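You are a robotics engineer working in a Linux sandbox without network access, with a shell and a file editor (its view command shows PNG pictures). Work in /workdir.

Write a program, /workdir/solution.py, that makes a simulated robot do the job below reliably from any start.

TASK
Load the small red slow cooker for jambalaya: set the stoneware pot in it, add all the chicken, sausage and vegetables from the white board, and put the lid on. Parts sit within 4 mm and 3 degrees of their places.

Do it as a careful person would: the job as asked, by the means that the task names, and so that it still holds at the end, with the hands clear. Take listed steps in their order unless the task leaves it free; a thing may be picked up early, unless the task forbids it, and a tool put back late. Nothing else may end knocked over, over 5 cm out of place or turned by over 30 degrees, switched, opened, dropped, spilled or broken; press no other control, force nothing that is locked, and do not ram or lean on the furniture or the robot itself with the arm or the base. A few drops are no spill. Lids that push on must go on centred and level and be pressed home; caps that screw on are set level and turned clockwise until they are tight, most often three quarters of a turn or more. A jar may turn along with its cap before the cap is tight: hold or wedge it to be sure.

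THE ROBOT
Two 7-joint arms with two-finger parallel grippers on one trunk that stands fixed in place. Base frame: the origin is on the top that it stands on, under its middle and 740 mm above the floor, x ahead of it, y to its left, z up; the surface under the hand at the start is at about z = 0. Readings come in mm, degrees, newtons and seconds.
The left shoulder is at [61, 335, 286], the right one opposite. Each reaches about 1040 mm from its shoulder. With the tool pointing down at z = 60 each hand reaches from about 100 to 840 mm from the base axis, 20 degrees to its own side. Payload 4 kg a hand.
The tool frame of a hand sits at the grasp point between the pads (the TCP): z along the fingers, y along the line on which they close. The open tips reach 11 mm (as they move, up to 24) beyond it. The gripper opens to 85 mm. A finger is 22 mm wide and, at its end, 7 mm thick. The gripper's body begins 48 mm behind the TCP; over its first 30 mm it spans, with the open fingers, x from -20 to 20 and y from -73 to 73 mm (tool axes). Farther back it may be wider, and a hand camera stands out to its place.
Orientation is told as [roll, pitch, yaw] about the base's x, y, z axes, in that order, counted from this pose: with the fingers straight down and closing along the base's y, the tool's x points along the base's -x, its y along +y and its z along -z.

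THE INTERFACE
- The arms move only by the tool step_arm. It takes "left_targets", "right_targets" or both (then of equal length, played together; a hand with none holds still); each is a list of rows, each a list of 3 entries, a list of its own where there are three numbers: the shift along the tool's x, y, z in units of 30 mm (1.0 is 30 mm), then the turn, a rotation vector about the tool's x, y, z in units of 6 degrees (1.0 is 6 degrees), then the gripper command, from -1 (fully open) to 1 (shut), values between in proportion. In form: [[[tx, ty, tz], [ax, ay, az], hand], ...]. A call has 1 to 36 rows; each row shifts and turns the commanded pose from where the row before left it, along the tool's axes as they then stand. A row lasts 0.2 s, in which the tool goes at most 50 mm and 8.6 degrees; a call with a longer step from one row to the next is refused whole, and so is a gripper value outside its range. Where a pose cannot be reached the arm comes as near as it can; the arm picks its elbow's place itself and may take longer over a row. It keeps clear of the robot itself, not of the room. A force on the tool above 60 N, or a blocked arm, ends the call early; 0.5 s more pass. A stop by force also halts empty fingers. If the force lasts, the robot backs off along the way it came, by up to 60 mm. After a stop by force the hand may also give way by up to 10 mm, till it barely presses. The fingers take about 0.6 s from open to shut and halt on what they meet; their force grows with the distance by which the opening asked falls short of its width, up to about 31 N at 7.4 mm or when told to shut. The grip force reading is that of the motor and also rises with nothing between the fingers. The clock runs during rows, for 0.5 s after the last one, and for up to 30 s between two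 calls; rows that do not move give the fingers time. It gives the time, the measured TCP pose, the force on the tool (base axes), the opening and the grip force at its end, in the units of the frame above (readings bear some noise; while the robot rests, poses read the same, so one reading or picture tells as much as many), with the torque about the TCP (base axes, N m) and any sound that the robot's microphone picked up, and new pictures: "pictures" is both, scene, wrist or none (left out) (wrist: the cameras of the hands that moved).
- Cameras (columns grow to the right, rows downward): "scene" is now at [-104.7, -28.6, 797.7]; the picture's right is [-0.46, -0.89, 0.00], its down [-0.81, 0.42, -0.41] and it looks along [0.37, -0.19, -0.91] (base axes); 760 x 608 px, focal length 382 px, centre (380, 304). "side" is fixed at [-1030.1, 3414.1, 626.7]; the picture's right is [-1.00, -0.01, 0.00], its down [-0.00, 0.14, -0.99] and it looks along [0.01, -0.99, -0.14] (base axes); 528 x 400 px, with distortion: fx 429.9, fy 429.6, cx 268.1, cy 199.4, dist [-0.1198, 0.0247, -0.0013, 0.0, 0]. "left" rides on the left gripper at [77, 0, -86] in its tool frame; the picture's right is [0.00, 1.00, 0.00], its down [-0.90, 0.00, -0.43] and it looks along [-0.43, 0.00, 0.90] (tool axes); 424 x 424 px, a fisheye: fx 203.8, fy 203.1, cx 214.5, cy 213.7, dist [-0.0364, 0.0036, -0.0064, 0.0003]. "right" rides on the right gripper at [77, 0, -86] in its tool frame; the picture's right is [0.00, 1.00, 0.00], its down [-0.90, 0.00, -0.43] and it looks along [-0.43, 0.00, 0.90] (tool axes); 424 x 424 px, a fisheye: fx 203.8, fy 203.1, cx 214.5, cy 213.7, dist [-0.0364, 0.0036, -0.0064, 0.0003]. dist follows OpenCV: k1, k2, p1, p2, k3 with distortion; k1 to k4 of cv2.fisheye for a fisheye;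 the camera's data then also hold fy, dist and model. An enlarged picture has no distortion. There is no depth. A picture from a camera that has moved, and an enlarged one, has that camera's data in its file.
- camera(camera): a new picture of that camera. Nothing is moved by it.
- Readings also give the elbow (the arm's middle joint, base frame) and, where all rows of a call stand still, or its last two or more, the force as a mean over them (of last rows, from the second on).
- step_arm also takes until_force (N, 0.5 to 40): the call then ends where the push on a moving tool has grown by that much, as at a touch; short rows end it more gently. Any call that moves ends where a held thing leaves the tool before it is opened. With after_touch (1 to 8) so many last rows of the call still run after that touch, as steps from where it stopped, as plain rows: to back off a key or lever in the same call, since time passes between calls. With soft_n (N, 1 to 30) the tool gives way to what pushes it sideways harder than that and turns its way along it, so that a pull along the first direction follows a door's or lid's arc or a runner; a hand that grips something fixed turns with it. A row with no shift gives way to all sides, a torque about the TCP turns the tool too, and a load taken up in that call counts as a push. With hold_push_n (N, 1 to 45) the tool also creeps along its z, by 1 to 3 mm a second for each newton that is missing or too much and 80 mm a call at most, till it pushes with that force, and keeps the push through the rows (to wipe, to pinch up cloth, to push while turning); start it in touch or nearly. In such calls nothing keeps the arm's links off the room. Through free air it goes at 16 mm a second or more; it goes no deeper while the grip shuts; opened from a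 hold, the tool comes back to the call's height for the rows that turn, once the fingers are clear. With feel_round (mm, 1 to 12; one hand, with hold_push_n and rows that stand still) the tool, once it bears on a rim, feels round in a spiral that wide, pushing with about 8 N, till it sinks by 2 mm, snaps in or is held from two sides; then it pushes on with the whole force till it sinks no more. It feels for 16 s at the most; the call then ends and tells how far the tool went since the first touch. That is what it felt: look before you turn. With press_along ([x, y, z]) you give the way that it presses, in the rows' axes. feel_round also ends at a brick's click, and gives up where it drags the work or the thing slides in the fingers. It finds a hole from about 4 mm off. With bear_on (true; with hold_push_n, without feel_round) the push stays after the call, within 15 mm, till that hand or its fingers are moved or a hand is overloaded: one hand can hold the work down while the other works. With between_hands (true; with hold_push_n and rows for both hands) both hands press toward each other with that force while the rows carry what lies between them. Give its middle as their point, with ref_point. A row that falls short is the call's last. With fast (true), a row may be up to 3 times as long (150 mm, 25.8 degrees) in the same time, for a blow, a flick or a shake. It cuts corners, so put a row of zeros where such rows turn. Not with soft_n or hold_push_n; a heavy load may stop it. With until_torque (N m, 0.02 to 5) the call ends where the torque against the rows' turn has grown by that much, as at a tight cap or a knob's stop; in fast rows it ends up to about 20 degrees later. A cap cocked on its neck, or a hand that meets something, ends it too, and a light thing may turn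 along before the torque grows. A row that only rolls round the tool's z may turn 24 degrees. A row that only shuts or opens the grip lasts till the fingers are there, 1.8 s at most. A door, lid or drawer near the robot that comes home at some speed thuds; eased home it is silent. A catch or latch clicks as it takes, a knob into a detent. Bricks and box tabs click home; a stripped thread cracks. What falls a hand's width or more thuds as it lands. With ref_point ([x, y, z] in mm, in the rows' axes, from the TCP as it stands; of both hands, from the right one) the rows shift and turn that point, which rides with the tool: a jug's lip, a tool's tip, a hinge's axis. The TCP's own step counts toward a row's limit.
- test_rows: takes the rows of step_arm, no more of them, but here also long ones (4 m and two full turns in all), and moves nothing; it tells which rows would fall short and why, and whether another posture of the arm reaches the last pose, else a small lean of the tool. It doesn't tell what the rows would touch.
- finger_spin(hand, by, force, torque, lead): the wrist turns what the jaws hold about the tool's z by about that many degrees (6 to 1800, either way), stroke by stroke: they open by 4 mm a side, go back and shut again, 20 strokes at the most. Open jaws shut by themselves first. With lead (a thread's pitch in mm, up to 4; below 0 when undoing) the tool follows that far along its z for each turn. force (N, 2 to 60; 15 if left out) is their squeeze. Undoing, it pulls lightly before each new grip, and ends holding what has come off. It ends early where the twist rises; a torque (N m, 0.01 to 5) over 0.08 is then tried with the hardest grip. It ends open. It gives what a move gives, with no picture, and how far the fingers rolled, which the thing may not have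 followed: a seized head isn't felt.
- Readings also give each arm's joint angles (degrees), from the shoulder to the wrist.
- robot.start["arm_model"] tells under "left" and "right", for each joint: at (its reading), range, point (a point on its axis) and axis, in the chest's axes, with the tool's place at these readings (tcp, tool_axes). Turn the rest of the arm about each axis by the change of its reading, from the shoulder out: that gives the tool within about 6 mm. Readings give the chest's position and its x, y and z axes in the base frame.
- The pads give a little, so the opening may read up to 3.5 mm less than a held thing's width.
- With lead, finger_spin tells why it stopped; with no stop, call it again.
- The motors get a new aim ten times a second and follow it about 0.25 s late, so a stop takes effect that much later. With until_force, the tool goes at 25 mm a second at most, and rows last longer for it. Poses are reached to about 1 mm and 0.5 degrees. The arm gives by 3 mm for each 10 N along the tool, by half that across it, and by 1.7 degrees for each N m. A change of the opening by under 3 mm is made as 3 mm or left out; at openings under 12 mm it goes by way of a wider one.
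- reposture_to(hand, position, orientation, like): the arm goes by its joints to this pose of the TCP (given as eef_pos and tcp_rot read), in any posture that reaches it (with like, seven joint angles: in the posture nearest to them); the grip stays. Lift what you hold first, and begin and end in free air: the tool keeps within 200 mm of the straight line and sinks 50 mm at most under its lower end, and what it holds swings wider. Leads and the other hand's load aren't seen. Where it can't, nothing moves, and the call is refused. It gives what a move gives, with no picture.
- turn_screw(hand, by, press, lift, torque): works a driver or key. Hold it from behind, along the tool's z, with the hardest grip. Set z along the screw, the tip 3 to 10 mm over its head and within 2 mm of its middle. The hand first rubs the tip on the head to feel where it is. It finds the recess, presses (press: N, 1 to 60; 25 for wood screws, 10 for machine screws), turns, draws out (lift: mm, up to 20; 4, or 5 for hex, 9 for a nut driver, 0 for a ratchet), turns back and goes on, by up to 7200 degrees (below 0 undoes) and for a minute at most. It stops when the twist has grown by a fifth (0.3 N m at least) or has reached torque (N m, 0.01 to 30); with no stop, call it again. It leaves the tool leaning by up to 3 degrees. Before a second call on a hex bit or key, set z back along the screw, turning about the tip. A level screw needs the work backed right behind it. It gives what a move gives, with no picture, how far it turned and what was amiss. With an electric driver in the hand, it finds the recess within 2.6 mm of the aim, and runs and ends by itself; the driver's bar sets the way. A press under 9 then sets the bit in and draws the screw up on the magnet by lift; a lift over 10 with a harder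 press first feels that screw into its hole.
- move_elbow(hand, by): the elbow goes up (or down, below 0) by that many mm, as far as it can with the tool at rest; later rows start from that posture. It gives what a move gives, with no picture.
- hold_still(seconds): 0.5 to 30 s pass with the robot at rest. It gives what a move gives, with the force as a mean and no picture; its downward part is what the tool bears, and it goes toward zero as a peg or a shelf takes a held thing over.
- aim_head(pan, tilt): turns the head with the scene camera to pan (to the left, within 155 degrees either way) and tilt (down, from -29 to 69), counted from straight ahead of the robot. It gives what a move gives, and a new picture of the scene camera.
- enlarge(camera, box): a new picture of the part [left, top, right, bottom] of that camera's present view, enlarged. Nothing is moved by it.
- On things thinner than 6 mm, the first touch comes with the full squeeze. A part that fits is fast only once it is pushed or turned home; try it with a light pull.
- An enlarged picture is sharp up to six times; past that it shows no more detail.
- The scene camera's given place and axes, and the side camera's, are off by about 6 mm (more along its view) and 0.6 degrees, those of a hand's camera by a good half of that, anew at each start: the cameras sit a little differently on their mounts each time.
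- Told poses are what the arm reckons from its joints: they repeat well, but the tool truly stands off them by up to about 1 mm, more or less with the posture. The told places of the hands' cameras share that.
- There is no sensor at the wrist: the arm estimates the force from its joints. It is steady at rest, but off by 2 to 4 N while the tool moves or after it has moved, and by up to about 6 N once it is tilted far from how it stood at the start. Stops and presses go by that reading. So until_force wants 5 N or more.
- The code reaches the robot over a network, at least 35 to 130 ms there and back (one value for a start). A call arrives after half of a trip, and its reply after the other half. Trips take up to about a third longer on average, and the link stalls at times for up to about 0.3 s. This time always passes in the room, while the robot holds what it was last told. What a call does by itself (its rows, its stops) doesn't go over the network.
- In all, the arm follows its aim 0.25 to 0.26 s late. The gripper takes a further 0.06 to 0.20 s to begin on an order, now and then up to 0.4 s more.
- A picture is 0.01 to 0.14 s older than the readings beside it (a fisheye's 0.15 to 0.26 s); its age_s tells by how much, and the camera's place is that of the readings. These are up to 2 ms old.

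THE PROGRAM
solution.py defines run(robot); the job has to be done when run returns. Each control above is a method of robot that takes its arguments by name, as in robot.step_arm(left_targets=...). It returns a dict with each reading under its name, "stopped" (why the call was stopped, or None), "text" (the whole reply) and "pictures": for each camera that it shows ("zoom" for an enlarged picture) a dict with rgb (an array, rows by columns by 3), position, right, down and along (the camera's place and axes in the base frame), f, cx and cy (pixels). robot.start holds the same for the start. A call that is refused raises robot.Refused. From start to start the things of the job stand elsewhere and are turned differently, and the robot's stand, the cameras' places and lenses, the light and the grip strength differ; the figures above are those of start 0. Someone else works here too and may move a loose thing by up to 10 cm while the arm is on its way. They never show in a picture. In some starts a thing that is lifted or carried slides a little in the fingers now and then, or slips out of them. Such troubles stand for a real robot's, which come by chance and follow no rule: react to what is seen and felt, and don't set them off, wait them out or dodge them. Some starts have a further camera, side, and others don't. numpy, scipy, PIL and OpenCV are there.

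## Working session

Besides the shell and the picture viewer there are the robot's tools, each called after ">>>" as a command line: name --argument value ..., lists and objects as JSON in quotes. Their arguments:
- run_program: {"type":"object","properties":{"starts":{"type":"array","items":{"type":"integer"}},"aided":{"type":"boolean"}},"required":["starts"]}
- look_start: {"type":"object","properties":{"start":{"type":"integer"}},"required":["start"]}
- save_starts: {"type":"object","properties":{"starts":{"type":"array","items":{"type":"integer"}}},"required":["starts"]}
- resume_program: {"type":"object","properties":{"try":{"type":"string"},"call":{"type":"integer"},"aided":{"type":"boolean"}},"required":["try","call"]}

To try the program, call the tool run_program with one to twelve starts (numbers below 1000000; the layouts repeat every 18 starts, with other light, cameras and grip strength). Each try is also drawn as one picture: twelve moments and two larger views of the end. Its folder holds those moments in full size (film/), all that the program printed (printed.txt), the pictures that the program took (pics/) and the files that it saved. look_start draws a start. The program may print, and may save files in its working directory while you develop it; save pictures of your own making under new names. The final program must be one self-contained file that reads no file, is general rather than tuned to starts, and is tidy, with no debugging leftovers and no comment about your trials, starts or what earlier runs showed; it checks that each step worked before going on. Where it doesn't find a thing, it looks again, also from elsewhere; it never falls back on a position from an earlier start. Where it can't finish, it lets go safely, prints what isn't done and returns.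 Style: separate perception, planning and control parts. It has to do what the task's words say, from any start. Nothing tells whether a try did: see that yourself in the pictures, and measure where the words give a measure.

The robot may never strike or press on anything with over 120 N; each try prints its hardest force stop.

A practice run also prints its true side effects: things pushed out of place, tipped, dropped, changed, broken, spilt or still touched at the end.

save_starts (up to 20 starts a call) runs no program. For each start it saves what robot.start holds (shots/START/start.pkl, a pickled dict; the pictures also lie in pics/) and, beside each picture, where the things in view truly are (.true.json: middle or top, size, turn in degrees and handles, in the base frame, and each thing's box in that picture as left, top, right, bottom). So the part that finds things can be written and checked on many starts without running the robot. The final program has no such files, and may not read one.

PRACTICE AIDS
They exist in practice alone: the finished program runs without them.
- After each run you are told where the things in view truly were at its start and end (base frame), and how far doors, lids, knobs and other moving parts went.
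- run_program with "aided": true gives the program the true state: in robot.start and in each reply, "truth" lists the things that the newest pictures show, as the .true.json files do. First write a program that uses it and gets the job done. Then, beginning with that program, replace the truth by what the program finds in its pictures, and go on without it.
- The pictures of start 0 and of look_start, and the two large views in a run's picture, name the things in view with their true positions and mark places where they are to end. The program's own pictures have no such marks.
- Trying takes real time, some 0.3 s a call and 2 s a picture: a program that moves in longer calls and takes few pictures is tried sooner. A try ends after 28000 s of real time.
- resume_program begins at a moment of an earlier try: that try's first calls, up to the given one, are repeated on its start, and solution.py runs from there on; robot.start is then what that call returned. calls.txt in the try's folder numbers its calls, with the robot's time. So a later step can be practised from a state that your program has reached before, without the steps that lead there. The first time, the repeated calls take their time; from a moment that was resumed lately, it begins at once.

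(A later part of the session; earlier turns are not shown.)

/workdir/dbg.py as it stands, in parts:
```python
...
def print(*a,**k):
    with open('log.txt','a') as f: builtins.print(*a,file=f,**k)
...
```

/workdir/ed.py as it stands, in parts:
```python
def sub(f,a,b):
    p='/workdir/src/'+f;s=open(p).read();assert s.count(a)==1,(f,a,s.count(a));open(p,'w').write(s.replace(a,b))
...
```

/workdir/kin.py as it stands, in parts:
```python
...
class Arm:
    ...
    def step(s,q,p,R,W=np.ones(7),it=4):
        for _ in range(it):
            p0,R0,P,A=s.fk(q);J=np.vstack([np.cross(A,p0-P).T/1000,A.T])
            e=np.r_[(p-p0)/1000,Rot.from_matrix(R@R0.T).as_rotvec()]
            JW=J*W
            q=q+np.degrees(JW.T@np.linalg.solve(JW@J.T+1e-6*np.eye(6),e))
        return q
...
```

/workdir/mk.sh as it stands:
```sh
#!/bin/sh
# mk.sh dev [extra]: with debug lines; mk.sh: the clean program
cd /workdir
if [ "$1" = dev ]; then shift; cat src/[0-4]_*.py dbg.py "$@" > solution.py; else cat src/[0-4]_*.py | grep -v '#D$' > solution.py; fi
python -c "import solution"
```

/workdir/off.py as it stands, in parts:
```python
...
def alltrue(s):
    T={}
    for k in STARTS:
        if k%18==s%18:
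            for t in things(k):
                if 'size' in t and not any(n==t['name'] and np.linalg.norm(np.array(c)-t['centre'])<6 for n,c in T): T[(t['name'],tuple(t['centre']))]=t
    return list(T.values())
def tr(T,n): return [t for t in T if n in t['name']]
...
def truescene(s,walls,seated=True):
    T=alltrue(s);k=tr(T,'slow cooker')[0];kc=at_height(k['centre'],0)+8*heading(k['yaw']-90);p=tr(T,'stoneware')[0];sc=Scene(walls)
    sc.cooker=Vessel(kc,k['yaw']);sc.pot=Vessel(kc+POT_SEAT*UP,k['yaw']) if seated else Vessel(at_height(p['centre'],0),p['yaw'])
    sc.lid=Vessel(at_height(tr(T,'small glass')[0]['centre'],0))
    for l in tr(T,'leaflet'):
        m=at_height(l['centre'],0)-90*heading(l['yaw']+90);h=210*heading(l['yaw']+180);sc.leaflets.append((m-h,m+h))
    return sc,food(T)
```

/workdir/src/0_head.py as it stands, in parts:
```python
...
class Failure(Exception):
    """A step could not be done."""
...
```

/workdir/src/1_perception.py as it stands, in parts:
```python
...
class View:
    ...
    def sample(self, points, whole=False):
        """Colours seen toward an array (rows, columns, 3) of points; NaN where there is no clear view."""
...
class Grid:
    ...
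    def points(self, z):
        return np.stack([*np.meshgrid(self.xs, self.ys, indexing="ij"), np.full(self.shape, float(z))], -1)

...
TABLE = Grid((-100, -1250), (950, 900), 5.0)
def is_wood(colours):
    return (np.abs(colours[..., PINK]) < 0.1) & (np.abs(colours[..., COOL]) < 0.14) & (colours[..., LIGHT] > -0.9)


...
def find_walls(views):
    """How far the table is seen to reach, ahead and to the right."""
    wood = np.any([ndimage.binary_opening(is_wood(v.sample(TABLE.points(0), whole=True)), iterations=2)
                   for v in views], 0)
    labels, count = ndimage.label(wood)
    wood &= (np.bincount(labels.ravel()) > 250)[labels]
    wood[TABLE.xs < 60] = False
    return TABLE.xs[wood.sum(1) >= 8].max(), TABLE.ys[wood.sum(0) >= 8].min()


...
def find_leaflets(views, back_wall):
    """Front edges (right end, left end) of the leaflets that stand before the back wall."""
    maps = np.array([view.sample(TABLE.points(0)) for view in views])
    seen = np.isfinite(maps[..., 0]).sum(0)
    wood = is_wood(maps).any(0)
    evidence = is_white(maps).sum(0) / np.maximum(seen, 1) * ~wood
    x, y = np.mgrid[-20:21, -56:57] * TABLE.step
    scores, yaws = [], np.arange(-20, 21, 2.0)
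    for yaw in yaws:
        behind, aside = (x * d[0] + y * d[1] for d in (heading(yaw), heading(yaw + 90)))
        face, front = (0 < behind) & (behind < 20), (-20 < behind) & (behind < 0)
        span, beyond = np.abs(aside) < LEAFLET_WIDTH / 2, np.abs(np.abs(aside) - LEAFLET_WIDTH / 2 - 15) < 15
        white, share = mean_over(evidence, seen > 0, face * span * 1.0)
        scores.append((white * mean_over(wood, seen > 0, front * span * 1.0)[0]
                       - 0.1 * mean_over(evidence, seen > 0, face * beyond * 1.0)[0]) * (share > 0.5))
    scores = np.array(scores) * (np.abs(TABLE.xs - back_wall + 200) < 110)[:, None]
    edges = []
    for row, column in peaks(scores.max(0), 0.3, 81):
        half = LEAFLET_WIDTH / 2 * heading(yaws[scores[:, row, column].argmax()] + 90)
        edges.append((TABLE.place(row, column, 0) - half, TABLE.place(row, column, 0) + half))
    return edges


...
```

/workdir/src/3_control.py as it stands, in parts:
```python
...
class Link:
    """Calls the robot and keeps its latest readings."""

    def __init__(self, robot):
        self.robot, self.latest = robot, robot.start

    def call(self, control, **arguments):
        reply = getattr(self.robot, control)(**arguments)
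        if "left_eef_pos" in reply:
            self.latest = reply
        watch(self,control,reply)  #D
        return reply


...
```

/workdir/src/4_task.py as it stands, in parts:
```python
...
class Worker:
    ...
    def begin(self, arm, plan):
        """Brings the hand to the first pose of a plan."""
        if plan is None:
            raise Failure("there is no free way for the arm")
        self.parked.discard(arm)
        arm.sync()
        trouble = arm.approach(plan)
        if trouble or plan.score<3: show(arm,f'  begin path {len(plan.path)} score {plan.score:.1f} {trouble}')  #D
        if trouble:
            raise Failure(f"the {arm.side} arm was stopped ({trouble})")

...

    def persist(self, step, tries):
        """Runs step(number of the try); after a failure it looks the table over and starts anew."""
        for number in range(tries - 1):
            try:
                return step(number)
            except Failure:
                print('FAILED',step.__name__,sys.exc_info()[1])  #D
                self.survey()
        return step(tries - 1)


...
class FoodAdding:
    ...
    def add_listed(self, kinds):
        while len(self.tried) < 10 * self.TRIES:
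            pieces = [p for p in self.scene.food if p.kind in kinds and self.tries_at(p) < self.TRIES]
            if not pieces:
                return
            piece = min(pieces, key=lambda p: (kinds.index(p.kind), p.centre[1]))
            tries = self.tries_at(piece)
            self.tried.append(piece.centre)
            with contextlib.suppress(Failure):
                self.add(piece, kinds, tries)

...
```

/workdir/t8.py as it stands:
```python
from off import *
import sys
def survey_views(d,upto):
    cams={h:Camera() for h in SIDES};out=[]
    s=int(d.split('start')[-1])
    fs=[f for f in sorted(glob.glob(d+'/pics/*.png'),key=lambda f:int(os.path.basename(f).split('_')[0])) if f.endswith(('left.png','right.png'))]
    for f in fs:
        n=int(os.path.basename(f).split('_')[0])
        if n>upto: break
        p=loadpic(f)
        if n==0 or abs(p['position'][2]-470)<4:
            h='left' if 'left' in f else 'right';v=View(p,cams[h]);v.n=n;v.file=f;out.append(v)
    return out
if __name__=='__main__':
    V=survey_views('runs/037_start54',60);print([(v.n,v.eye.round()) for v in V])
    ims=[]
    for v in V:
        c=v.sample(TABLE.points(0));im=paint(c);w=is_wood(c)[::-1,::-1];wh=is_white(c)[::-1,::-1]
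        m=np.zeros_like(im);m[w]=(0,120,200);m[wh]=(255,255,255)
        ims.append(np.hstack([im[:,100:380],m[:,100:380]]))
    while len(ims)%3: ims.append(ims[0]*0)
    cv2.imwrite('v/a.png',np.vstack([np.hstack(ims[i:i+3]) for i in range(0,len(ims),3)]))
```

```bash
cd /workdir && grep -h SURVEY runs/02[0-9]_*/log.txt runs/03*/log.txt | wc -l; for d in runs/02[0-9]_* runs/03*; do [ -f $d/log.txt ] && grep -h SURVEY $d/log.txt | sed "s/^SURVEY/$(basename $d)/; s/array//g; s/('cooker.*//" ; done | cut -c1-200
```

```text
83
020_start0 t 56.7 (695.0, -655.0) leaf [([500.,  90., 500., 510.]), ([ 495., -624.,  465., -206.])] 
020_start0 t 664.2 (745.0, -645.0) leaf [([495.,  85., 495., 505.]), ([ 485., -619.,  455., -201.])] 
020_start1 t 55.7 (750.0, -615.0) leaf [([545., 135., 545., 555.]), ([ 545., -545.,  545., -125.])] 
020_start2 t 56.6 (760.0, -845.0) leaf [([ 550., -120.,  550.,  300.]), ([ 530., -830.,  530., -410.])] 
020_start2 t 648.5 (765.0, -850.0) leaf [([ 550., -115.,  550.,  305.]), ([ 530., -830.,  530., -410.])] 
020_start3 t 49.8 (700.0, -695.0) leaf [([500.,  20., 500., 440.]), ([ 500., -674.,  470., -256.])] 
020_start4 t 51.4 (750.0, -745.0) leaf [([550., -20., 550., 400.]), ([ 550., -700.,  550., -280.])] 
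020_start4 t 616.0 (745.0, -755.0) leaf [([545., -20., 545., 400.]), ([ 545., -705.,  545., -285.])] 
020_start4 t 668.0 (750.0, -755.0) leaf [([545., -20., 545., 400.]), ([ 545., -705.,  545., -285.])] 
020_start4 t 825.1 (750.0, -755.0) leaf [([545., -20., 545., 400.]), ([ 550., -705.,  550., -285.])] 
020_start6 t 56.3 (690.0, -705.0) leaf [([495.,  25., 495., 445.]), ([ 475., -659.,  505., -241.])] 
020_start6 t 145.2 (695.0, -700.0) leaf [([495.,  25., 495., 445.]), ([ 480., -659.,  510., -241.])] 
020_start6 t 794.0 (700.0, -700.0) leaf [([500.,  25., 500., 445.]), ([ 480., -659.,  510., -241.])] 
020_start6 t 879.6 (705.0, -700.0) leaf [([500.,  25., 500., 445.]), ([ 480., -659.,  510., -241.])] 
020_start7 t 54.3 (755.0, -635.0) leaf [([550.,  80., 550., 500.]), ([ 503., -589.,  547., -171.])] 
020_start7 t 357.9 (760.0, -645.0) leaf [([550.,  80., 550., 500.]), ([ 503., -594.,  547., -176.])] 
020_start7 t 408.3 (760.0, -645.0) leaf [([550.,  80., 550., 500.]), ([ 503., -599.,  547., -181.])] 
020_start7 t 537.8 (760.0, -650.0) leaf [([550.,  80., 550., 500.]), ([ 503., -599.,  547., -181.])] 
020_start7 t 594.7 (760.0, -650.0) leaf [([545.,  75., 545., 495.]), ([ 503., -599.,  547., -181.])] 
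020_start7 t 869.0 (760.0, -650.0) leaf [([550.,  80., 550., 500.]), ([ 503., -599.,  547., -181.])] 
020_start8 t 49.4 (750.0, -750.0) leaf [([540., -20., 540., 400.]), ([ 500., -689.,  530., -271.])] 
020_start8 t 918.4 (750.0, -750.0) leaf [([545., -25., 545., 395.]), ([545., -20., 545., 400.]), ([ 495., -694.,  525., -276.])] 
020_start8 t 1183.1 (755.0, -750.0) leaf [([545., -20., 545., 400.]), ([ 495., -694.,  525., -276.])] 
024_start10 t 55.0 (745.0, -745.0) leaf [([545., -20., 545., 400.]), ([ 508., -719.,  552., -301.])] 
024_start10 t 665.5 (745.0, -755.0) leaf [([545., -25., 545., 395.]), ([545., -20., 545., 400.]), ([ 508., -719.,  552., -301.])] 
024_start4 t 51.5 (750.0, -745.0) leaf [([550., -20., 550., 400.]), ([ 550., -700.,  550., -280.])] 
024_start4 t 811.6 (760.0, -755.0) leaf [([545., -20., 545., 400.]), ([ 550., -705.,  550., -285.])] 
024_start8 t 49.9 (750.0, -750.0) leaf [([545., -20., 545., 400.]), ([ 500., -689.,  530., -271.])] 
024_start8 t 698.1 (760.0, -750.0) leaf [([550., -20., 550., 400.]), ([ 500., -694.,  530., -276.])] 
024_start9 t 55.1 (750.0, -645.0) leaf [([550.,  80., 550., 500.]), ([ 540., -620.,  540., -200.])] 
024_start9 t 408.3 (765.0, -650.0) leaf [([550.,  80., 550., 500.]), ([ 540., -625.,  540., -205.])] 
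024_start9 t 766.4 (765.0, -650.0) leaf [([550.,  80., 550., 500.]), ([ 540., -625.,  540., -205.])] 
025_start1 t 56.0 (755.0, -615.0) leaf [([545., 135., 545., 555.]), ([ 545., -545.,  545., -125.])] 
025_start1 t 134.7 (770.0, -615.0) leaf [([550., 135., 550., 555.]), ([ 540., -545.,  540., -125.])] 
025_start1 t 814.6 (765.0, -615.0) leaf [([550., 135., 550., 555.]), ([ 545., -545.,  545., -125.])] 
025_start11 t 52.1 (715.0, -750.0) leaf [([500., -20., 500., 400.]), ([ 488., -695.,  502., -275.])] 
025_start11 t 1072.0 (710.0, -745.0) leaf [([500., -20., 500., 400.]), ([ 488., -700.,  502., -280.])] 
025_start11 t 1122.0 (710.0, -755.0) leaf [([500., -20., 500., 400.]), ([ 485., -699.,  515., -281.])] 
025_start11 t 1280.5 (710.0, -755.0) leaf [([500., -20., 500., 400.]), ([ 485., -699.,  515., -281.])] 
025_start12 t 55.0 (755.0, -600.0) leaf [([550., 135., 550., 555.]), ([ 530., -575.,  530., -155.])] 
025_start12 t 675.3 (785.0, -600.0) leaf [([545., 130., 545., 550.]), ([ 518., -575.,  532., -155.])] 
025_start13 t 52.9 (750.0, -745.0) leaf [([545., -25., 545., 395.]), ([ 545., -690.,  545., -270.])] 
025_start13 t 818.6 (750.0, -745.0) leaf [([545., -25., 545., 395.]), ([ 557., -700.,  543., -280.])] 
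025_start14 t 56.0 (755.0, -700.0) leaf [([550.,  35., 550., 455.]), ([ 550., -655.,  550., -235.])] 
025_start14 t 496.0 (765.0, -700.0) leaf [([550.,  35., 550., 455.]), ([ 550., -655.,  550., -235.])] 
025_start14 t 784.6 (765.0, -700.0) leaf [([550.,  35., 550., 455.]), ([ 550., -655.,  550., -235.])] 
025_start15 t 58.9 (745.0, -650.0) leaf [([545.,  75., 545., 495.]), ([ 555., -570.,  555., -150.])] 
025_start15 t 427.4 (760.0, -650.0) leaf [([545.,  75., 545., 495.]), ([ 560., -570.,  560., -150.])] 
025_start15 t 561.0 (760.0, -650.0) leaf [([545.,  75., 545., 495.]), ([ 560., -570.,  560., -150.])] 
025_start15 t 900.8 (760.0, -650.0) leaf [([545.,  75., 545., 495.]), ([ 560., -570.,  560., -150.])] 
025_start3 t 51.5 (700.0, -695.0) leaf [([500.,  20., 500., 440.]), ([ 500., -674.,  470., -256.])] 
025_start3 t 763.6 (705.0, -700.0) leaf [([500.,  30., 500., 450.]), ([ 500., -669.,  470., -251.])] 
025_start3 t 838.1 (705.0, -700.0) leaf [([500.,  30., 500., 450.]), ([ 500., -669.,  470., -251.])] 
034_start1 t 56.0 (750.0, -615.0) leaf [([545., 135., 545., 555.]), ([ 545., -545.,  545., -125.])] 
034_start10 t 56.3 (745.0, -745.0) leaf [([545., -20., 545., 400.]), ([ 508., -719.,  552., -301.])] 
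034_start14 t 57.2 (755.0, -700.0) leaf [([550.,  35., 550., 455.]), ([ 550., -655.,  550., -235.])] 
035_start1 t 56.0 (750.0, -615.0) leaf [([545., 135., 545., 555.]), ([ 545., -545.,  545., -125.])] 
035_start14 t 56.1 (755.0, -700.0) leaf [([550.,  35., 550., 455.]), ([ 550., -655.,  550., -235.])] 
035_start9 t 55.3 (745.0, -645.0) leaf [([550.,  80., 550., 500.]), ([ 545., -620.,  545., -200.])] 
036_start11 t 50.1 (715.0, -750.0) leaf [([500., -20., 500., 400.]), ([ 488., -700.,  502., -280.])] 
036_start11 t 154.5 (710.0, -745.0) leaf [([495., -20., 495., 400.]), ([ 490., -705.,  490., -285.])] 
036_start11 t 1051.9 (710.0, -750.0) leaf [([500., -20., 500., 400.]), ([ 488., -700.,  502., -280.])] 
036_start13 t 52.3 (750.0, -745.0) leaf [([545., -25., 545., 395.]), ([ 545., -690.,  545., -270.])] 
036_start13 t 861.8 (755.0, -750.0) leaf [([545., -25., 545., 395.]), ([ 557., -700.,  543., -280.])] 
036_start14 t 56.4 (760.0, -700.0) leaf [([550.,  35., 550., 455.]), ([ 550., -655.,  550., -235.])] 
036_start14 t 990.5 (765.0, -700.0) leaf [([550.,  30., 550., 450.]), ([550.,  35., 550., 455.]), ([ 550., -655.,  550., -235.])] 
036_start56 t 58.3 (785.0, -855.0) leaf [([ 550., -120.,  550.,  300.]), ([ 530., -830.,  530., -410.]), ([ 408.,  703.,  552., 1097.])] 
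036_start56 t 1069.2 (770.0, -850.0) leaf [([ 545., -120.,  545.,  300.]), ([ 525., -830.,  525., -410.]), ([ 403.,  703.,  547., 1097.])] 
037_start54 t 55.2 (730.0, -650.0) leaf [([505.,  85., 505., 505.]), ([ 485., -634.,  455., -216.])] 
037_start54 t 133.8 (790.0, -650.0) leaf [([505.,  80., 505., 500.]), ([ 507., -759.,  463., -341.]), ([ 680., -409.,  710.,    9.])] 
037_start54 t 1319.0 (790.0, -650.0) leaf [([505.,  80., 505., 500.]), ([ 710.,  686.,  680., 1104.]), ([ 514., -708.,  456., -292.]), ([ 680., -464.,  710.,  -46.])] 
037_start55 t 51.4 (755.0, -590.0) leaf [([550., 125., 550., 545.]), ([ 540., -550.,  540., -130.])] 
037_start55 t 876.4 (755.0, -595.0) leaf [([550., 130., 550., 550.]), ([ 540., -550.,  540., -130.])] 
037_start57 t 57.2 (700.0, -700.0) leaf [([495.,  35., 495., 455.]), ([ 505., -664.,  475., -246.])] 
037_start57 t 844.4 (700.0, -700.0) leaf [([495.,  30., 495., 450.]), ([ 500., -664.,  470., -246.])] 
037_start57 t 945.4 (700.0, -700.0) leaf [([495.,  30., 495., 450.]), ([ 500., -664.,  470., -246.])] 
037_start58 t 61.6 (765.0, -755.0) leaf [([550., -20., 550., 400.]), ([ 555., -705.,  555., -285.])] 
037_start58 t 1028.7 (765.0, -750.0) leaf [([545., -25., 545., 395.]), ([545., -20., 545., 400.]), ([ 550., -705.,  550., -285.])] 
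037_start59 t 52.7 (750.0, -750.0) leaf [([545., -20., 545., 400.]), ([ 545., -690.,  545., -270.])] 
037_start59 t 953.4 (755.0, -750.0) leaf [([545., -20., 545., 400.]), ([ 550., -690.,  550., -270.])] 
037_start74 t 54.8 (750.0, -845.0) leaf [([ 545., -120.,  545.,  300.]), ([ 525., -830.,  525., -410.])] 
037_start74 t 822.6 (760.0, -845.0) leaf [([ 545., -120.,  545.,  300.]), ([ 525., -830.,  525., -410.])] 
037_start74 t 1066.8 (760.0, -845.0) leaf [([ 545., -125.,  545.,  295.]), ([ 525., -830.,  525., -410.])] 
```

```bash
cd /workdir && cat > t10.py <<'E'
from t8 import *
import pickle
def truewalls(s):
    l=tr(alltrue(s),'shrimp platter')
    l=[t for t in l if 'leaf' in t['name']]
    return (l[0]['centre'][0]+108,l[0]['centre'][1]-935) if l else None
def wood_of(v):
    w=ndimage.binary_opening(is_wood(v.sample(TABLE.points(0),whole=True)),iterations=2);w[TABLE.xs<60]=False;return w
if __name__=='__main__':
  out={}
  for d in sorted(glob.glob('runs/02[0145]_*')+glob.glob('runs/03[4-7]_*')):
    s=int(d.split('start')[-1]);V=survey_views(d,99999)
    if len(V)<8: continue
    W=np.array([wood_of(v) for v in V]);n1=sum(v.n<60 for v in V);tw=truewalls(s)
    line=f'{d[5:]:12s} {tw} '
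    for n in (2,n1,len(V)):
        r,c=W[:n].sum((0,2)),W[:n].sum((0,1));r=r/r.max();c=c/c.max()
        line+=f'| n{n} '+' '.join(f'{TABLE.xs[r>=t].max():.0f}' for t in(.02,.05,.1,.15))+' / '+' '.join(f'{TABLE.ys[c>=t].min():.0f}' for t in(.02,.05,.1))
    print(line,flush=True)
E
python t10.py
```

```text
020_start0   (700.0, -650.0) | n2 695 690 690 690 / -655 -655 -650| n12 695 695 690 690 / -650 -645 -645| n20 695 695 690 690 / -650 -645 -645
020_start1   (750.0, -600.0) | n2 740 735 735 730 / -605 -600 -600| n12 745 745 740 735 / -605 -595 -595| n12 745 745 740 735 / -605 -595 -595
020_start2   (750.0, -850.0) | n2 750 745 740 740 / -850 -845 -840| n14 745 745 745 740 / -845 -845 -845| n24 745 745 740 735 / -845 -845 -840
020_start3   (700.0, -700.0) | n2 690 690 685 685 / -690 -685 -685| n12 695 695 690 690 / -695 -690 -690| n12 695 695 690 690 / -695 -690 -690
020_start4   (750.0, -750.0) | n2 745 740 740 740 / -750 -745 -745| n12 745 740 740 740 / -745 -745 -740| n42 745 740 740 735 / -750 -745 -740
020_start6   (700.0, -700.0) | n2 690 690 685 680 / -710 -705 -705| n12 690 690 685 680 / -705 -695 -690| n40 700 695 690 680 / -705 -700 -700
020_start7   (750.0, -650.0) | n2 750 750 750 745 / -635 -635 -635| n12 750 750 745 735 / -635 -635 -635| n58 750 745 740 720 / -645 -640 -640
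020_start8   (750.0, -750.0) | n2 745 740 740 740 / -750 -750 -745| n12 745 740 740 735 / -745 -745 -745| n32 750 740 735 730 / -750 -745 -745
024_start10  (750.0, -750.0) | n2 740 740 740 740 / -745 -745 -745| n12 740 740 740 740 / -745 -745 -740| n22 740 740 740 740 / -745 -745 -745
024_start4   (750.0, -750.0) | n2 745 740 740 740 / -750 -745 -745| n12 745 740 740 740 / -745 -745 -740| n22 745 740 740 740 / -745 -745 -745
024_start8   (750.0, -750.0) | n2 745 740 740 740 / -750 -750 -745| n12 745 740 740 735 / -745 -745 -745| n22 750 745 740 735 / -750 -750 -745
024_start9   (750.0, -650.0) | n2 740 740 735 735 / -645 -645 -645| n12 740 740 740 735 / -645 -645 -645| n30 745 740 740 725 / -650 -645 -645
025_start1   (750.0, -600.0) | n2 740 735 735 730 / -605 -600 -600| n12 745 745 740 735 / -605 -595 -595| n30 750 745 740 710 / -595 -595 -595
025_start11  (700.0, -750.0) | n2 700 695 690 690 / -750 -750 -750| n12 705 700 695 690 / -750 -745 -745| n42 700 700 695 685 / -750 -745 -745
025_start12  (750.0, -600.0) | n2 745 740 740 740 / -595 -595 -585| n12 745 745 740 735 / -600 -595 -595| n20 750 745 740 735 / -600 -595 -595
025_start13  None | n2 740 735 735 735 / -745 -745 -740| n12 740 740 735 735 / -745 -745 -745| n22 740 735 735 735 / -745 -745 -740
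025_start14  (750.0, -700.0) | n2 745 745 740 740 / -700 -700 -695| n12 745 745 740 740 / -700 -695 -695| n30 745 740 740 735 / -700 -695 -695
025_start15  (750.0, -650.0) | n2 735 735 735 735 / -645 -640 -640| n12 740 740 735 735 / -645 -645 -640| n40 740 735 730 705 / -645 -640 -640
025_start3   (700.0, -700.0) | n2 690 690 685 685 / -690 -685 -685| n12 695 695 690 690 / -695 -690 -690| n30 700 695 690 685 / -695 -690 -690
034_start1   (750.0, -600.0) | n2 740 735 735 730 / -605 -600 -600| n12 745 745 740 735 / -605 -595 -595| n12 745 745 740 735 / -605 -595 -595
034_start10  (750.0, -750.0) | n2 740 740 740 740 / -745 -745 -745| n12 740 740 740 740 / -745 -745 -740| n12 740 740 740 740 / -745 -745 -740
034_start14  (750.0, -700.0) | n2 745 745 740 740 / -700 -700 -695| n12 745 745 740 740 / -700 -695 -695| n12 745 745 740 740 / -700 -695 -695
035_start1   (750.0, -600.0) | n2 740 735 735 730 / -605 -600 -600| n12 745 745 740 735 / -605 -595 -595| n12 745 745 740 735 / -605 -595 -595
035_start14  (750.0, -700.0) | n2 745 745 740 740 / -700 -700 -695| n12 745 745 740 740 / -700 -700 -695| n12 745 745 740 740 / -700 -700 -695
035_start9   (750.0, -650.0) | n2 740 740 735 735 / -645 -645 -645| n12 740 740 740 735 / -645 -645 -645| n12 740 740 740 735 / -645 -645 -645
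036_start11  (700.0, -750.0) | n2 700 695 690 690 / -750 -750 -750| n12 705 700 695 690 / -750 -745 -745| n32 705 700 695 685 / -750 -745 -745
036_start13  None | n2 740 735 735 735 / -745 -745 -740| n12 740 740 735 735 / -745 -745 -745| n22 740 740 735 735 / -745 -745 -740
036_start14  (750.0, -700.0) | n2 745 745 740 740 / -700 -700 -695| n12 745 745 740 740 / -700 -700 -695| n20 745 745 740 740 / -700 -695 -695
036_start56  (750.0, -850.0) | n2 740 740 740 740 / -855 -855 -850| n14 760 750 745 740 / -855 -855 -850| n24 755 750 740 735 / -855 -850 -850
037_start54  (700.0, -650.0) | n2 700 695 695 695 / -650 -645 -550| n12 700 700 700 695 / -650 -645 -645| n30 700 700 695 690 / -650 -645 -645
037_start55  (750.0, -600.0) | n2 745 740 740 735 / -590 -590 -590| n10 750 750 745 740 / -590 -590 -590| n18 750 745 740 735 / -595 -595 -590
037_start57  (700.0, -700.0) | n2 700 695 695 695 / -700 -700 -695| n12 695 695 690 690 / -700 -695 -695| n30 695 690 690 685 / -695 -695 -690
037_start58  (750.0, -750.0) | n2 740 740 740 735 / -735 -735 -625| n12 750 745 740 740 / -755 -750 -745| n22 745 740 740 735 / -750 -745 -745
037_start59  (750.0, -750.0) | n2 745 740 735 730 / -745 -745 -745| n12 745 740 735 730 / -750 -745 -745| n22 745 740 730 705 / -745 -745 -745
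037_start74  (750.0, -850.0) | n2 745 740 735 735 / -840 -840 -840| n14 745 740 740 735 / -845 -845 -845| n36 745 740 740 735 / -845 -840 -840
```

```bash
cd /workdir && cat ed.py && python - <<'E'
from ed import *
sub(P,'''    """How far the table is seen to reach, ahead and to the right."""
    wood = np.any([ndimage.binary_opening(is_wood(v.sample(TABLE.points(0), whole=True)), iterations=2)
                   for v in views], 0)
    labels, count = ndimage.label(wood)
    wood &= (np.bincount(labels.ravel()) > 250)[labels]
    wood[TABLE.xs < 60] = False
    return TABLE.xs[wood.sum(1) >= 8].max(), TABLE.ys[wood.sum(0) >= 8].min()
''','''    """How far the table is seen to reach, ahead and to the right. Stray patches of its colour are outvoted."""
    votes = np.sum([ndimage.binary_opening(is_wood(view.sample(TABLE.points(0), whole=True)), iterations=2)
                    for view in views], 0)
    votes[TABLE.xs < 60] = 0
    rows, columns = votes.sum(1), votes.sum(0)
    return TABLE.xs[rows >= 0.05 * rows.max()].max(), TABLE.ys[columns >= 0.05 * columns.max()].min()
''')
sub(P,'(np.abs(TABLE.xs - back_wall + 200) < 110)','(np.abs(TABLE.xs - back_wall + 230) < 120)')
sub(C,'''    """Calls the robot and keeps its latest readings."""

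    def __init__(self, robot):
        self.robot, self.latest = robot, robot.start
''','''    """Calls the robot, keeps its latest readings, and counts how often an arm has run into something."""

    def __init__(self, robot):
        self.robot, self.latest, self.knocks = robot, robot.start, 0
''')
sub(C,'''            self.latest = reply
''','''            self.latest = reply
            self.knocks += any(cause in (reply["stopped"] or "") for cause in ("passed its limit", "blocked"))
''')
sub(T,'''        if plan is None:
            raise Failure("there is no free way for the arm")
''','''        if plan is None:
            raise Failure("there is no free way for the arm")
''')
sub(T,'''    def persist(self, step, tries):
''','''    def check_knocks(self):
        if self.link.knocks >= 3:
            raise Failure("the arms keep meeting something that is not seen")

    def persist(self, step, tries):
''')
sub(T,'''                print('FAILED',step.__name__,sys.exc_info()[1])  #D
''','''                print('FAILED',step.__name__,sys.exc_info()[1])  #D
                self.check_knocks()
''')
sub(T,'''        while len(self.tried) < 10 * self.TRIES:
''','''        while len(self.tried) < 10 * self.TRIES:
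            self.worker.check_knocks()
''')
E
cat > t11.py <<'E'
from t8 import *
for d in sorted(glob.glob('runs/02[045]_*')+glob.glob('runs/03[4-7]_*')):
    s=int(d.split('start')[-1]);V=survey_views(d,99999)
    if len(V)<8: continue
    n1=sum(v.n<60 for v in V);TL=truescene(s,(0,0))[0].leaflets;line=f'{d[5:]:12s}'
    for n in sorted({n1,len(V)}):
        w=find_walls(V[:n]);L=find_leaflets(V[:n],w[0])
        err=[min(np.abs(np.r_[a-c,b-e]).max() for a,b in L).round() for c,e in TL]
        extra=[((a+b)/2)[:2].round().tolist() for a,b in L if all(np.abs(np.r_[a-c,b-e]).max()>40 for c,e in TL)]
        line+=f' | n{n} {w[0]:.0f} {w[1]:.0f} err {np.array(err)} extra {extra}'
    print(line,flush=True)
E
python t11.py
```

```text
def sub(f,a,b):
    p='/workdir/src/'+f;s=open(p).read();assert s.count(a)==1,(f,a,s.count(a));open(p,'w').write(s.replace(a,b))
H,P,L,C,T='0_head.py','1_perception.py','2_plan.py','3_control.py','4_task.py'
020_start0   | n12 695 -645 err [ 9. 15.] extra [] | n20 695 -645 err [ 9. 15.] extra []
020_start1   | n12 745 -595 err [ 4. 10.] extra []
020_start2   | n14 745 -845 err [5. 1.] extra [] | n24 745 -845 err [5. 1.] extra []
020_start3   | n12 695 -690 err [10.  5.] extra []
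020_start4   | n12 740 -745 err [2. 5.] extra [] | n42 740 -745 err [5. 5.] extra []
020_start6   | n12 690 -695 err [7. 6.] extra [] | n40 695 -700 err [5. 9.] extra []
020_start7   | n12 750 -635 err [5.] extra [[525.0, -380.0]] | n58 745 -640 err [5.] extra [[525.0, -380.0]]
020_start8   | n12 740 -745 err [12.  5.] extra [] | n32 740 -745 err [5. 5.] extra []
024_start10  | n12 740 -745 err [7.] extra [[530.0, -510.0]] | n22 740 -745 err [7.] extra [[535.0, -505.0]]
024_start4   | n12 740 -745 err [2. 5.] extra [] | n22 740 -745 err [5. 5.] extra []
024_start8   | n12 740 -745 err [7. 5.] extra [] | n22 745 -750 err [5. 5.] extra []
024_start9   | n12 740 -645 err [8. 5.] extra [] | n30 740 -645 err [5. 5.] extra []
025_start1   | n12 745 -595 err [ 4. 10.] extra [] | n30 745 -595 err [ 4. 10.] extra []
025_start11  | n12 700 -745 err [5. 5.] extra [] | n42 700 -745 err [13.  5.] extra []
025_start12  | n12 745 -595 err [10.] extra [[530.0, -365.0]] | n20 745 -595 err [10.] extra [[530.0, -365.0]]
025_start13  | n12 740 -745 err [12.] extra [[545.0, 185.0]] | n22 735 -745 err [12.] extra [[545.0, 185.0]]
025_start14  | n12 745 -695 err [10.  5.] extra [] | n30 740 -695 err [5. 5.] extra []
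025_start15  | n12 740 -645 err [7.] extra [[555.0, -360.0]] | n40 735 -640 err [7.] extra [[555.0, -360.0]]
025_start3   | n12 695 -690 err [10.  5.] extra [] | n30 695 -690 err [8. 2.] extra []
034_start1   | n12 745 -595 err [ 4. 10.] extra []
034_start10  | n12 740 -745 err [7.] extra [[530.0, -510.0]]
034_start14  | n12 745 -695 err [10.  5.] extra []
035_start1   | n12 745 -595 err [ 4. 10.] extra []
035_start14  | n12 745 -700 err [10.  5.] extra []
035_start9   | n12 740 -645 err [5. 5.] extra []
036_start11  | n12 700 -745 err [1. 5.] extra [] | n32 700 -745 err [1. 5.] extra []
036_start13  | n12 740 -745 err [12.] extra [[545.0, 185.0]] | n22 740 -745 err [12.] extra [[545.0, 185.0]]
036_start14  | n12 745 -700 err [10.  5.] extra [] | n20 745 -695 err [10.  5.] extra []
036_start56  | n14 750 -855 err [5. 1.] extra [[475.0, 895.0]] | n24 750 -850 err [5. 6.] extra [[475.0, 900.0]]
037_start54  | n12 700 -645 err [14. 10.] extra [] | n30 700 -645 err [11. 10.] extra []
037_start55  | n10 750 -590 err [9. 2.] extra [] | n18 745 -595 err [9. 2.] extra []
037_start57  | n12 695 -695 err [ 4. 10.] extra [] | n30 690 -695 err [4. 7.] extra []
037_start58  | n12 745 -750 err [5. 5.] extra [] | n22 740 -745 err [5. 5.] extra []
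037_start59  | n12 740 -745 err [7. 7.] extra [] | n22 740 -745 err [7. 4.] extra []
037_start74  | n14 740 -845 err [7. 5.] extra [] | n36 740 -840 err [7. 5.] extra []
```

```bash
cd /workdir && ./mk.sh dev
```

```text
(no output)
```

>>> run_program --starts '[54,60,61,62,63,64]' --aided true

```text
start 54: the program ran to its end; ended at 1033 s after 652 calls; force stops 0; side effects: none; picture: runs/038_start54/film.png
truly, at the start (base frame, mm): small red slow cooker middle [306.0, -190.0, 59.0], turned -90.0 degrees; black stoneware pot middle [286.0, -476.0, 48.0], turned -84.0 degrees; chicken piece middle [333.0, 53.0, 20.0], turned -175.0 degrees; chicken piece middle [307.0, 1.0, 20.0], turned -146.0 degrees; tomato chunk middle [336.0, 107.0, 18.0], turned 9.0 degrees; tomato chunk middle [240.0, 5.0, 18.0], turned 173.0 degrees; celery piece middle [84.0, 42.0, 9.0], turned 159.0 degrees; celery piece middle [49.0, 135.0, 9.0], turned 154.0 degrees; bell pepper piece middle [221.0, 131.0, 17.0], turned 9.0 degrees; onion wedge middle [420.0, 147.0, 10.0], turned 121.0 degrees; sausage piece middle [151.0, 111.0, 17.0], turned 82.0 degrees; sausage piece middle [390.0, 207.0, 12.0], turned -101.0 degrees; sausage piece middle [244.0, 178.0, 20.0], turned -101.0 degrees; small glass lid middle [504.0, -46.0, 26.0], turned -95.0 degrees; shrimp platter leaflet middle [592.0, 285.0, 133.0], turned -90.0 degrees; cooked shrimp middle [399.0, 309.0, 16.0], turned -5.0 degrees
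truly, at the end (base frame, mm): small red slow cooker middle [306.0, -190.0, 59.0], turned -90.0 degrees; black stoneware pot middle [299.0, -190.0, 84.0], turned -90.0 degrees; chicken piece middle [288.0, -171.0, 54.0], turned -160.0 degrees; chicken piece middle [343.0, -190.0, 54.0], turned -179.0 degrees; tomato chunk middle [291.0, -239.0, 58.0], turned -93.0 degrees; tomato chunk middle [275.0, -149.0, 71.0], turned 133.0 degrees; celery piece middle [359.0, -157.0, 54.0], turned 120.0 degrees; celery piece middle [281.0, -133.0, 52.0], turned -29.0 degrees; bell pepper piece middle [257.0, -172.0, 73.0], turned -31.0 degrees; sausage piece middle [326.0, -236.0, 54.0], turned 19.0 degrees; sausage piece middle [322.0, -151.0, 54.0], turned -41.0 degrees; sausage piece middle [288.0, -209.0, 54.0], turned 124.0 degrees; small glass lid middle [299.0, -191.0, 150.0], turned -95.0 degrees; jambalaya leaflet middle [561.0, -405.0, 133.0], turned -86.0 degrees; small cooker dial middle [177.0, -190.0, 49.0], turned to 0.0 degrees (shut 0.0, open 180.0); cooked shrimp middle [219.0, 475.0, 16.0], turned -20.0 degrees
truly, parts that move: small cooker dial turns from 0 (shut) to 180 (open) degrees: 0 at the start, 0 to 0 on the way, 0 at the end

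start 60: the program ran to its end; ended at 933 s after 578 calls; force stops 0; side effects: none; picture: runs/038_start60/film.png
truly, at the start (base frame, mm): small red slow cooker middle [306.0, -240.0, 59.0], turned -90.0 degrees; black stoneware pot middle [263.0, -520.0, 48.0], turned 11.0 degrees; chicken piece middle [165.0, 113.0, 20.0], turned -58.0 degrees; chicken piece middle [418.0, 168.0, 12.0], turned 123.0 degrees; tomato chunk middle [300.0, -74.0, 18.0], turned 97.0 degrees; tomato chunk middle [92.0, -33.0, 10.0], turned 65.0 degrees; celery piece middle [232.0, -53.0, 17.0], turned 49.0 degrees; celery piece middle [98.0, 196.0, 9.0], turned 39.0 degrees; bell pepper piece middle [449.0, 106.0, 9.0], turned 134.0 degrees; onion wedge middle [103.0, 25.0, 10.0], turned -88.0 degrees; sausage piece middle [241.0, 6.0, 20.0], turned -115.0 degrees; sausage piece middle [93.0, -147.0, 12.0], turned -33.0 degrees; sausage piece middle [8.0, 120.0, 12.0], turned 89.0 degrees; small glass lid middle [541.0, -112.0, 26.0], turned -88.0 degrees; white cutting board middle [256.0, 48.0, 4.0], turned -90.0 degrees; shrimp platter leaflet middle [592.0, 235.0, 133.0], turned -90.0 degrees
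truly, at the end (base frame, mm): small red slow cooker middle [306.0, -240.0, 59.0], turned -90.0 degrees; black stoneware pot middle [299.0, -241.0, 84.0], turned 91.0 degrees; chicken piece middle [299.0, -197.0, 54.0], turned -90.0 degrees; chicken piece middle [339.0, -265.0, 54.0], turned 148.0 degrees; tomato chunk middle [315.0, -236.0, 52.0], turned 56.0 degrees; tomato chunk middle [359.0, -239.0, 56.0], turned 121.0 degrees; celery piece middle [320.0, -206.0, 78.0], turned -29.0 degrees; celery piece middle [275.0, -188.0, 72.0], turned -64.0 degrees; bell pepper piece middle [314.0, -282.0, 59.0], turned 125.0 degrees; onion wedge middle [327.0, -181.0, 57.0], turned -17.0 degrees; sausage piece middle [286.0, -241.0, 54.0], turned -175.0 degrees; sausage piece middle [344.0, -214.0, 54.0], turned -48.0 degrees; sausage piece middle [261.0, -204.0, 56.0], turned 91.0 degrees; small glass lid middle [299.0, -242.0, 150.0], turned -88.0 degrees; blue shrimp platter middle [318.0, 630.0, 12.0], turned -90.0 degrees; cooked shrimp middle [219.0, 425.0, 16.0], turned -20.0 degrees
truly, parts that move: small cooker dial turns from 0 (shut) to 180 (open) degrees: 0 at the start, 0 to 0 on the way, 0 at the end

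start 61: the program ran to its end; ended at 1010 s after 649 calls; force stops 0; side effects: none; picture: runs/038_start61/film.png
truly, at the start (base frame, mm): small red slow cooker middle [356.0, -190.0, 59.0], turned -90.0 degrees; black stoneware pot middle [264.0, -494.0, 48.0], turned 106.0 degrees; chicken piece middle [248.0, 259.0, 17.0], turned -91.0 degrees; chicken piece middle [379.0, 82.0, 20.0], turned 100.0 degrees; tomato chunk middle [504.0, 150.0, 10.0], turned -42.0 degrees; tomato chunk middle [130.0, -141.0, 10.0], turned -179.0 degrees; celery piece middle [387.0, 242.0, 13.0], turned -156.0 degrees; celery piece middle [296.0, 201.0, 17.0], turned -107.0 degrees; bell pepper piece middle [154.0, 35.0, 9.0], turned -114.0 degrees; onion wedge middle [245.0, 130.0, 18.0], turned 126.0 degrees; sausage piece middle [119.0, 207.0, 12.0], turned 13.0 degrees; sausage piece middle [83.0, 28.0, 12.0], turned -48.0 degrees; sausage piece middle [185.0, 36.0, 14.0], turned -93.0 degrees; small glass lid middle [539.0, -57.0, 26.0], turned -92.0 degrees; shrimp platter leaflet middle [642.0, 285.0, 133.0], turned -90.0 degrees; cooked shrimp middle [436.0, 314.0, 16.0], turned -6.0 degrees
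truly, at the end (base frame, mm): small red slow cooker middle [356.0, -190.0, 59.0], turned -90.0 degrees; black stoneware pot middle [347.0, -191.0, 84.0], turned 90.0 degrees; chicken piece middle [315.0, -172.0, 54.0], turned 150.0 degrees; chicken piece middle [385.0, -169.0, 54.0], turned 30.0 degrees; tomato chunk middle [344.0, -239.0, 59.0], turned -87.0 degrees; tomato chunk middle [397.0, -229.0, 58.0], turned 6.0 degrees; celery piece middle [383.0, -203.0, 58.0], turned 24.0 degrees; celery piece middle [320.0, -233.0, 58.0], turned -167.0 degrees; bell pepper piece middle [347.0, -144.0, 51.0], turned 180.0 degrees; onion wedge middle [366.0, -230.0, 52.0], turned 92.0 degrees; sausage piece middle [302.0, -217.0, 54.0], turned -52.0 degrees; sausage piece middle [346.0, -204.0, 54.0], turned -65.0 degrees; sausage piece middle [408.0, -194.0, 56.0], turned -139.0 degrees; small glass lid middle [348.0, -190.0, 150.0], turned -92.0 degrees; cooked shrimp middle [258.0, 481.0, 16.0], turned -20.0 degrees; jambalaya leaflet middle [616.0, -400.0, 133.0], turned -96.0 degrees
truly, parts that move: small cooker dial turns from 0 (shut) to 180 (open) degrees: 0 at the start, 0 to 0 on the way, 0 at the end

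start 62: the program ran to its end; ended at 1137 s after 723 calls; force stops 0; side effects: none; picture: runs/038_start62/film.png
truly, at the start (base frame, mm): small red slow cooker middle [356.0, -290.0, 59.0], turned -90.0 degrees; black stoneware pot middle [217.0, -573.0, 48.0], turned -170.0 degrees; chicken piece middle [467.0, 14.0, 12.0], turned 139.0 degrees; chicken piece middle [137.0, -130.0, 12.0], turned 5.0 degrees; tomato chunk middle [462.0, 94.0, 10.0], turned -177.0 degrees; tomato chunk middle [392.0, -59.0, 18.0], turned -89.0 degrees; celery piece middle [363.0, 83.0, 17.0], turned 4.0 degrees; celery piece middle [146.0, 130.0, 9.0], turned 53.0 degrees; bell pepper piece middle [124.0, -53.0, 9.0], turned -143.0 degrees; onion wedge middle [143.0, -195.0, 10.0], turned 98.0 degrees; sausage piece middle [214.0, 51.0, 20.0], turned -96.0 degrees; sausage piece middle [357.0, 27.0, 20.0], turned -28.0 degrees; sausage piece middle [195.0, -252.0, 12.0], turned 69.0 degrees; small glass lid middle [574.0, -150.0, 26.0], turned -95.0 degrees; jambalaya leaflet middle [605.0, -487.0, 133.0], turned -93.0 degrees; shrimp platter leaflet middle [642.0, 185.0, 133.0], turned -90.0 degrees
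truly, at the end (base frame, mm): small red slow cooker middle [356.0, -290.0, 59.0], turned -90.0 degrees; black stoneware pot middle [349.0, -290.0, 84.0], turned -90.0 degrees; chicken piece middle [328.0, -254.0, 54.0], turned 120.0 degrees; chicken piece middle [401.0, -290.0, 54.0], turned -1.0 degrees; tomato chunk middle [352.0, -326.0, 78.0], turned 109.0 degrees; tomato chunk middle [356.0, -225.0, 57.0], turned 102.0 degrees; celery piece middle [364.0, -282.0, 52.0], turned -46.0 degrees; celery piece middle [349.0, -353.0, 58.0], turned 173.0 degrees; bell pepper piece middle [328.0, -296.0, 51.0], turned 110.0 degrees; onion wedge middle [366.0, -314.0, 52.0], turned 0.0 degrees; sausage piece middle [371.0, -251.0, 54.0], turned -157.0 degrees; sausage piece middle [327.0, -329.0, 54.0], turned -65.0 degrees; small glass lid middle [349.0, -290.0, 150.0], turned -95.0 degrees; small cooker dial middle [227.0, -290.0, 49.0], turned to 0.0 degrees (shut 0.0, open 180.0); blue shrimp platter middle [368.0, 580.0, 12.0], turned -90.0 degrees
truly, parts that move: small cooker dial turns from 0 (shut) to 180 (open) degrees: 0 at the start, 0 to 0 on the way, 0 at the end

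start 63: the program ran to its end; ended at 1196 s after 753 calls; force stops 0; side effects: none; picture: runs/038_start63/film.png
truly, at the start (base frame, mm): small red slow cooker middle [356.0, -190.0, 59.0], turned -90.0 degrees; black stoneware pot middle [271.0, -484.0, 48.0], turned -89.0 degrees; chicken piece middle [270.0, 165.0, 20.0], turned 152.0 degrees; chicken piece middle [170.0, 266.0, 12.0], turned 129.0 degrees; tomato chunk middle [505.0, 90.0, 10.0], turned -83.0 degrees; tomato chunk middle [447.0, 16.0, 10.0], turned -108.0 degrees; celery piece middle [251.0, -14.0, 17.0], turned 29.0 degrees; celery piece middle [483.0, 180.0, 9.0], turned -97.0 degrees; bell pepper piece middle [154.0, 40.0, 9.0], turned -105.0 degrees; onion wedge middle [153.0, -48.0, 10.0], turned -116.0 degrees; sausage piece middle [221.0, 74.0, 20.0], turned 10.0 degrees; sausage piece middle [379.0, 241.0, 12.0], turned -89.0 degrees; sausage piece middle [150.0, -118.0, 12.0], turned 20.0 degrees; small glass lid middle [587.0, -60.0, 26.0], turned -88.0 degrees; jambalaya leaflet middle [634.0, -407.0, 133.0], turned -91.0 degrees; white cutting board middle [306.0, 98.0, 4.0], turned -90.0 degrees
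truly, at the end (base frame, mm): small red slow cooker middle [356.0, -190.0, 59.0], turned -90.0 degrees; black stoneware pot middle [347.0, -190.0, 84.0], turned -90.0 degrees; chicken piece middle [390.0, -189.0, 54.0], turned 73.0 degrees; chicken piece middle [346.0, -183.0, 54.0], turned 133.0 degrees; tomato chunk middle [301.0, -236.0, 57.0], turned 44.0 degrees; tomato chunk middle [335.0, -203.0, 79.0], turned 174.0 degrees; celery piece middle [375.0, -158.0, 59.0], turned 66.0 degrees; celery piece middle [397.0, -224.0, 64.0], turned -87.0 degrees; bell pepper piece middle [326.0, -231.0, 58.0], turned -148.0 degrees; onion wedge middle [349.0, -147.0, 52.0], turned 115.0 degrees; sausage piece middle [368.0, -226.0, 54.0], turned -136.0 degrees; sausage piece middle [308.0, -167.0, 54.0], turned 151.0 degrees; sausage piece middle [314.0, -208.0, 54.0], turned 8.0 degrees; small glass lid middle [349.0, -190.0, 150.0], turned -88.0 degrees; cooked shrimp middle [269.0, 475.0, 16.0], turned -20.0 degrees; blue shrimp platter middle [368.0, 680.0, 12.0], turned -90.0 degrees
truly, parts that move: small cooker dial turns from 0 (shut) to 180 (open) degrees: 0 at the start, 0 to 0 on the way, 0 at the end

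start 64: the program ran to its end; ended at 1000 s after 636 calls; force stops 0; side effects: none; picture: runs/038_start64/film.png
truly, at the start (base frame, mm): small red slow cooker middle [356.0, -290.0, 59.0], turned -90.0 degrees; black stoneware pot middle [186.0, -590.0, 48.0], turned -92.0 degrees; chicken piece middle [110.0, -48.0, 12.0], turned 113.0 degrees; chicken piece middle [484.0, 0.0, 12.0], turned 135.0 degrees; tomato chunk middle [446.0, -78.0, 10.0], turned 89.0 degrees; tomato chunk middle [231.0, -18.0, 18.0], turned 2.0 degrees; celery piece middle [394.0, 134.0, 13.0], turned 156.0 degrees; celery piece middle [271.0, 34.0, 17.0], turned 145.0 degrees; bell pepper piece middle [478.0, 64.0, 9.0], turned -5.0 degrees; onion wedge middle [298.0, -59.0, 18.0], turned 9.0 degrees; sausage piece middle [287.0, 97.0, 20.0], turned -34.0 degrees; sausage piece middle [106.0, 96.0, 12.0], turned -124.0 degrees; sausage piece middle [450.0, 119.0, 12.0], turned -43.0 degrees; small glass lid middle [571.0, -150.0, 26.0], turned -99.0 degrees; shrimp platter leaflet middle [642.0, 185.0, 133.0], turned -90.0 degrees; cooked shrimp middle [449.0, 209.0, 16.0], turned -5.0 degrees
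truly, at the end (base frame, mm): small red slow cooker middle [356.0, -290.0, 59.0], turned -90.0 degrees; black stoneware pot middle [348.0, -290.0, 84.0], turned -90.0 degrees; chicken piece middle [333.0, -315.0, 54.0], turned -33.0 degrees; chicken piece middle [360.0, -271.0, 54.0], turned 27.0 degrees; tomato chunk middle [392.0, -340.0, 57.0], turned -29.0 degrees; tomato chunk middle [404.0, -259.0, 58.0], turned 13.0 degrees; celery piece middle [302.0, -290.0, 51.0], turned 90.0 degrees; celery piece middle [341.0, -336.0, 79.0], turned 75.0 degrees; bell pepper piece middle [315.0, -349.0, 54.0], turned -31.0 degrees; sausage piece middle [386.0, -312.0, 54.0], turned -108.0 degrees; sausage piece middle [360.0, -237.0, 56.0], turned -72.0 degrees; small glass lid middle [348.0, -292.0, 150.0], turned -99.0 degrees; small cooker dial middle [227.0, -290.0, 49.0], turned to 0.0 degrees (shut 0.0, open 180.0); blue shrimp platter middle [368.0, 580.0, 12.0], turned -90.0 degrees
truly, parts that move: small cooker dial turns from 0 (shut) to 180 (open) degrees: 0 at the start, 0 to 0 on the way, 0 at the end
```

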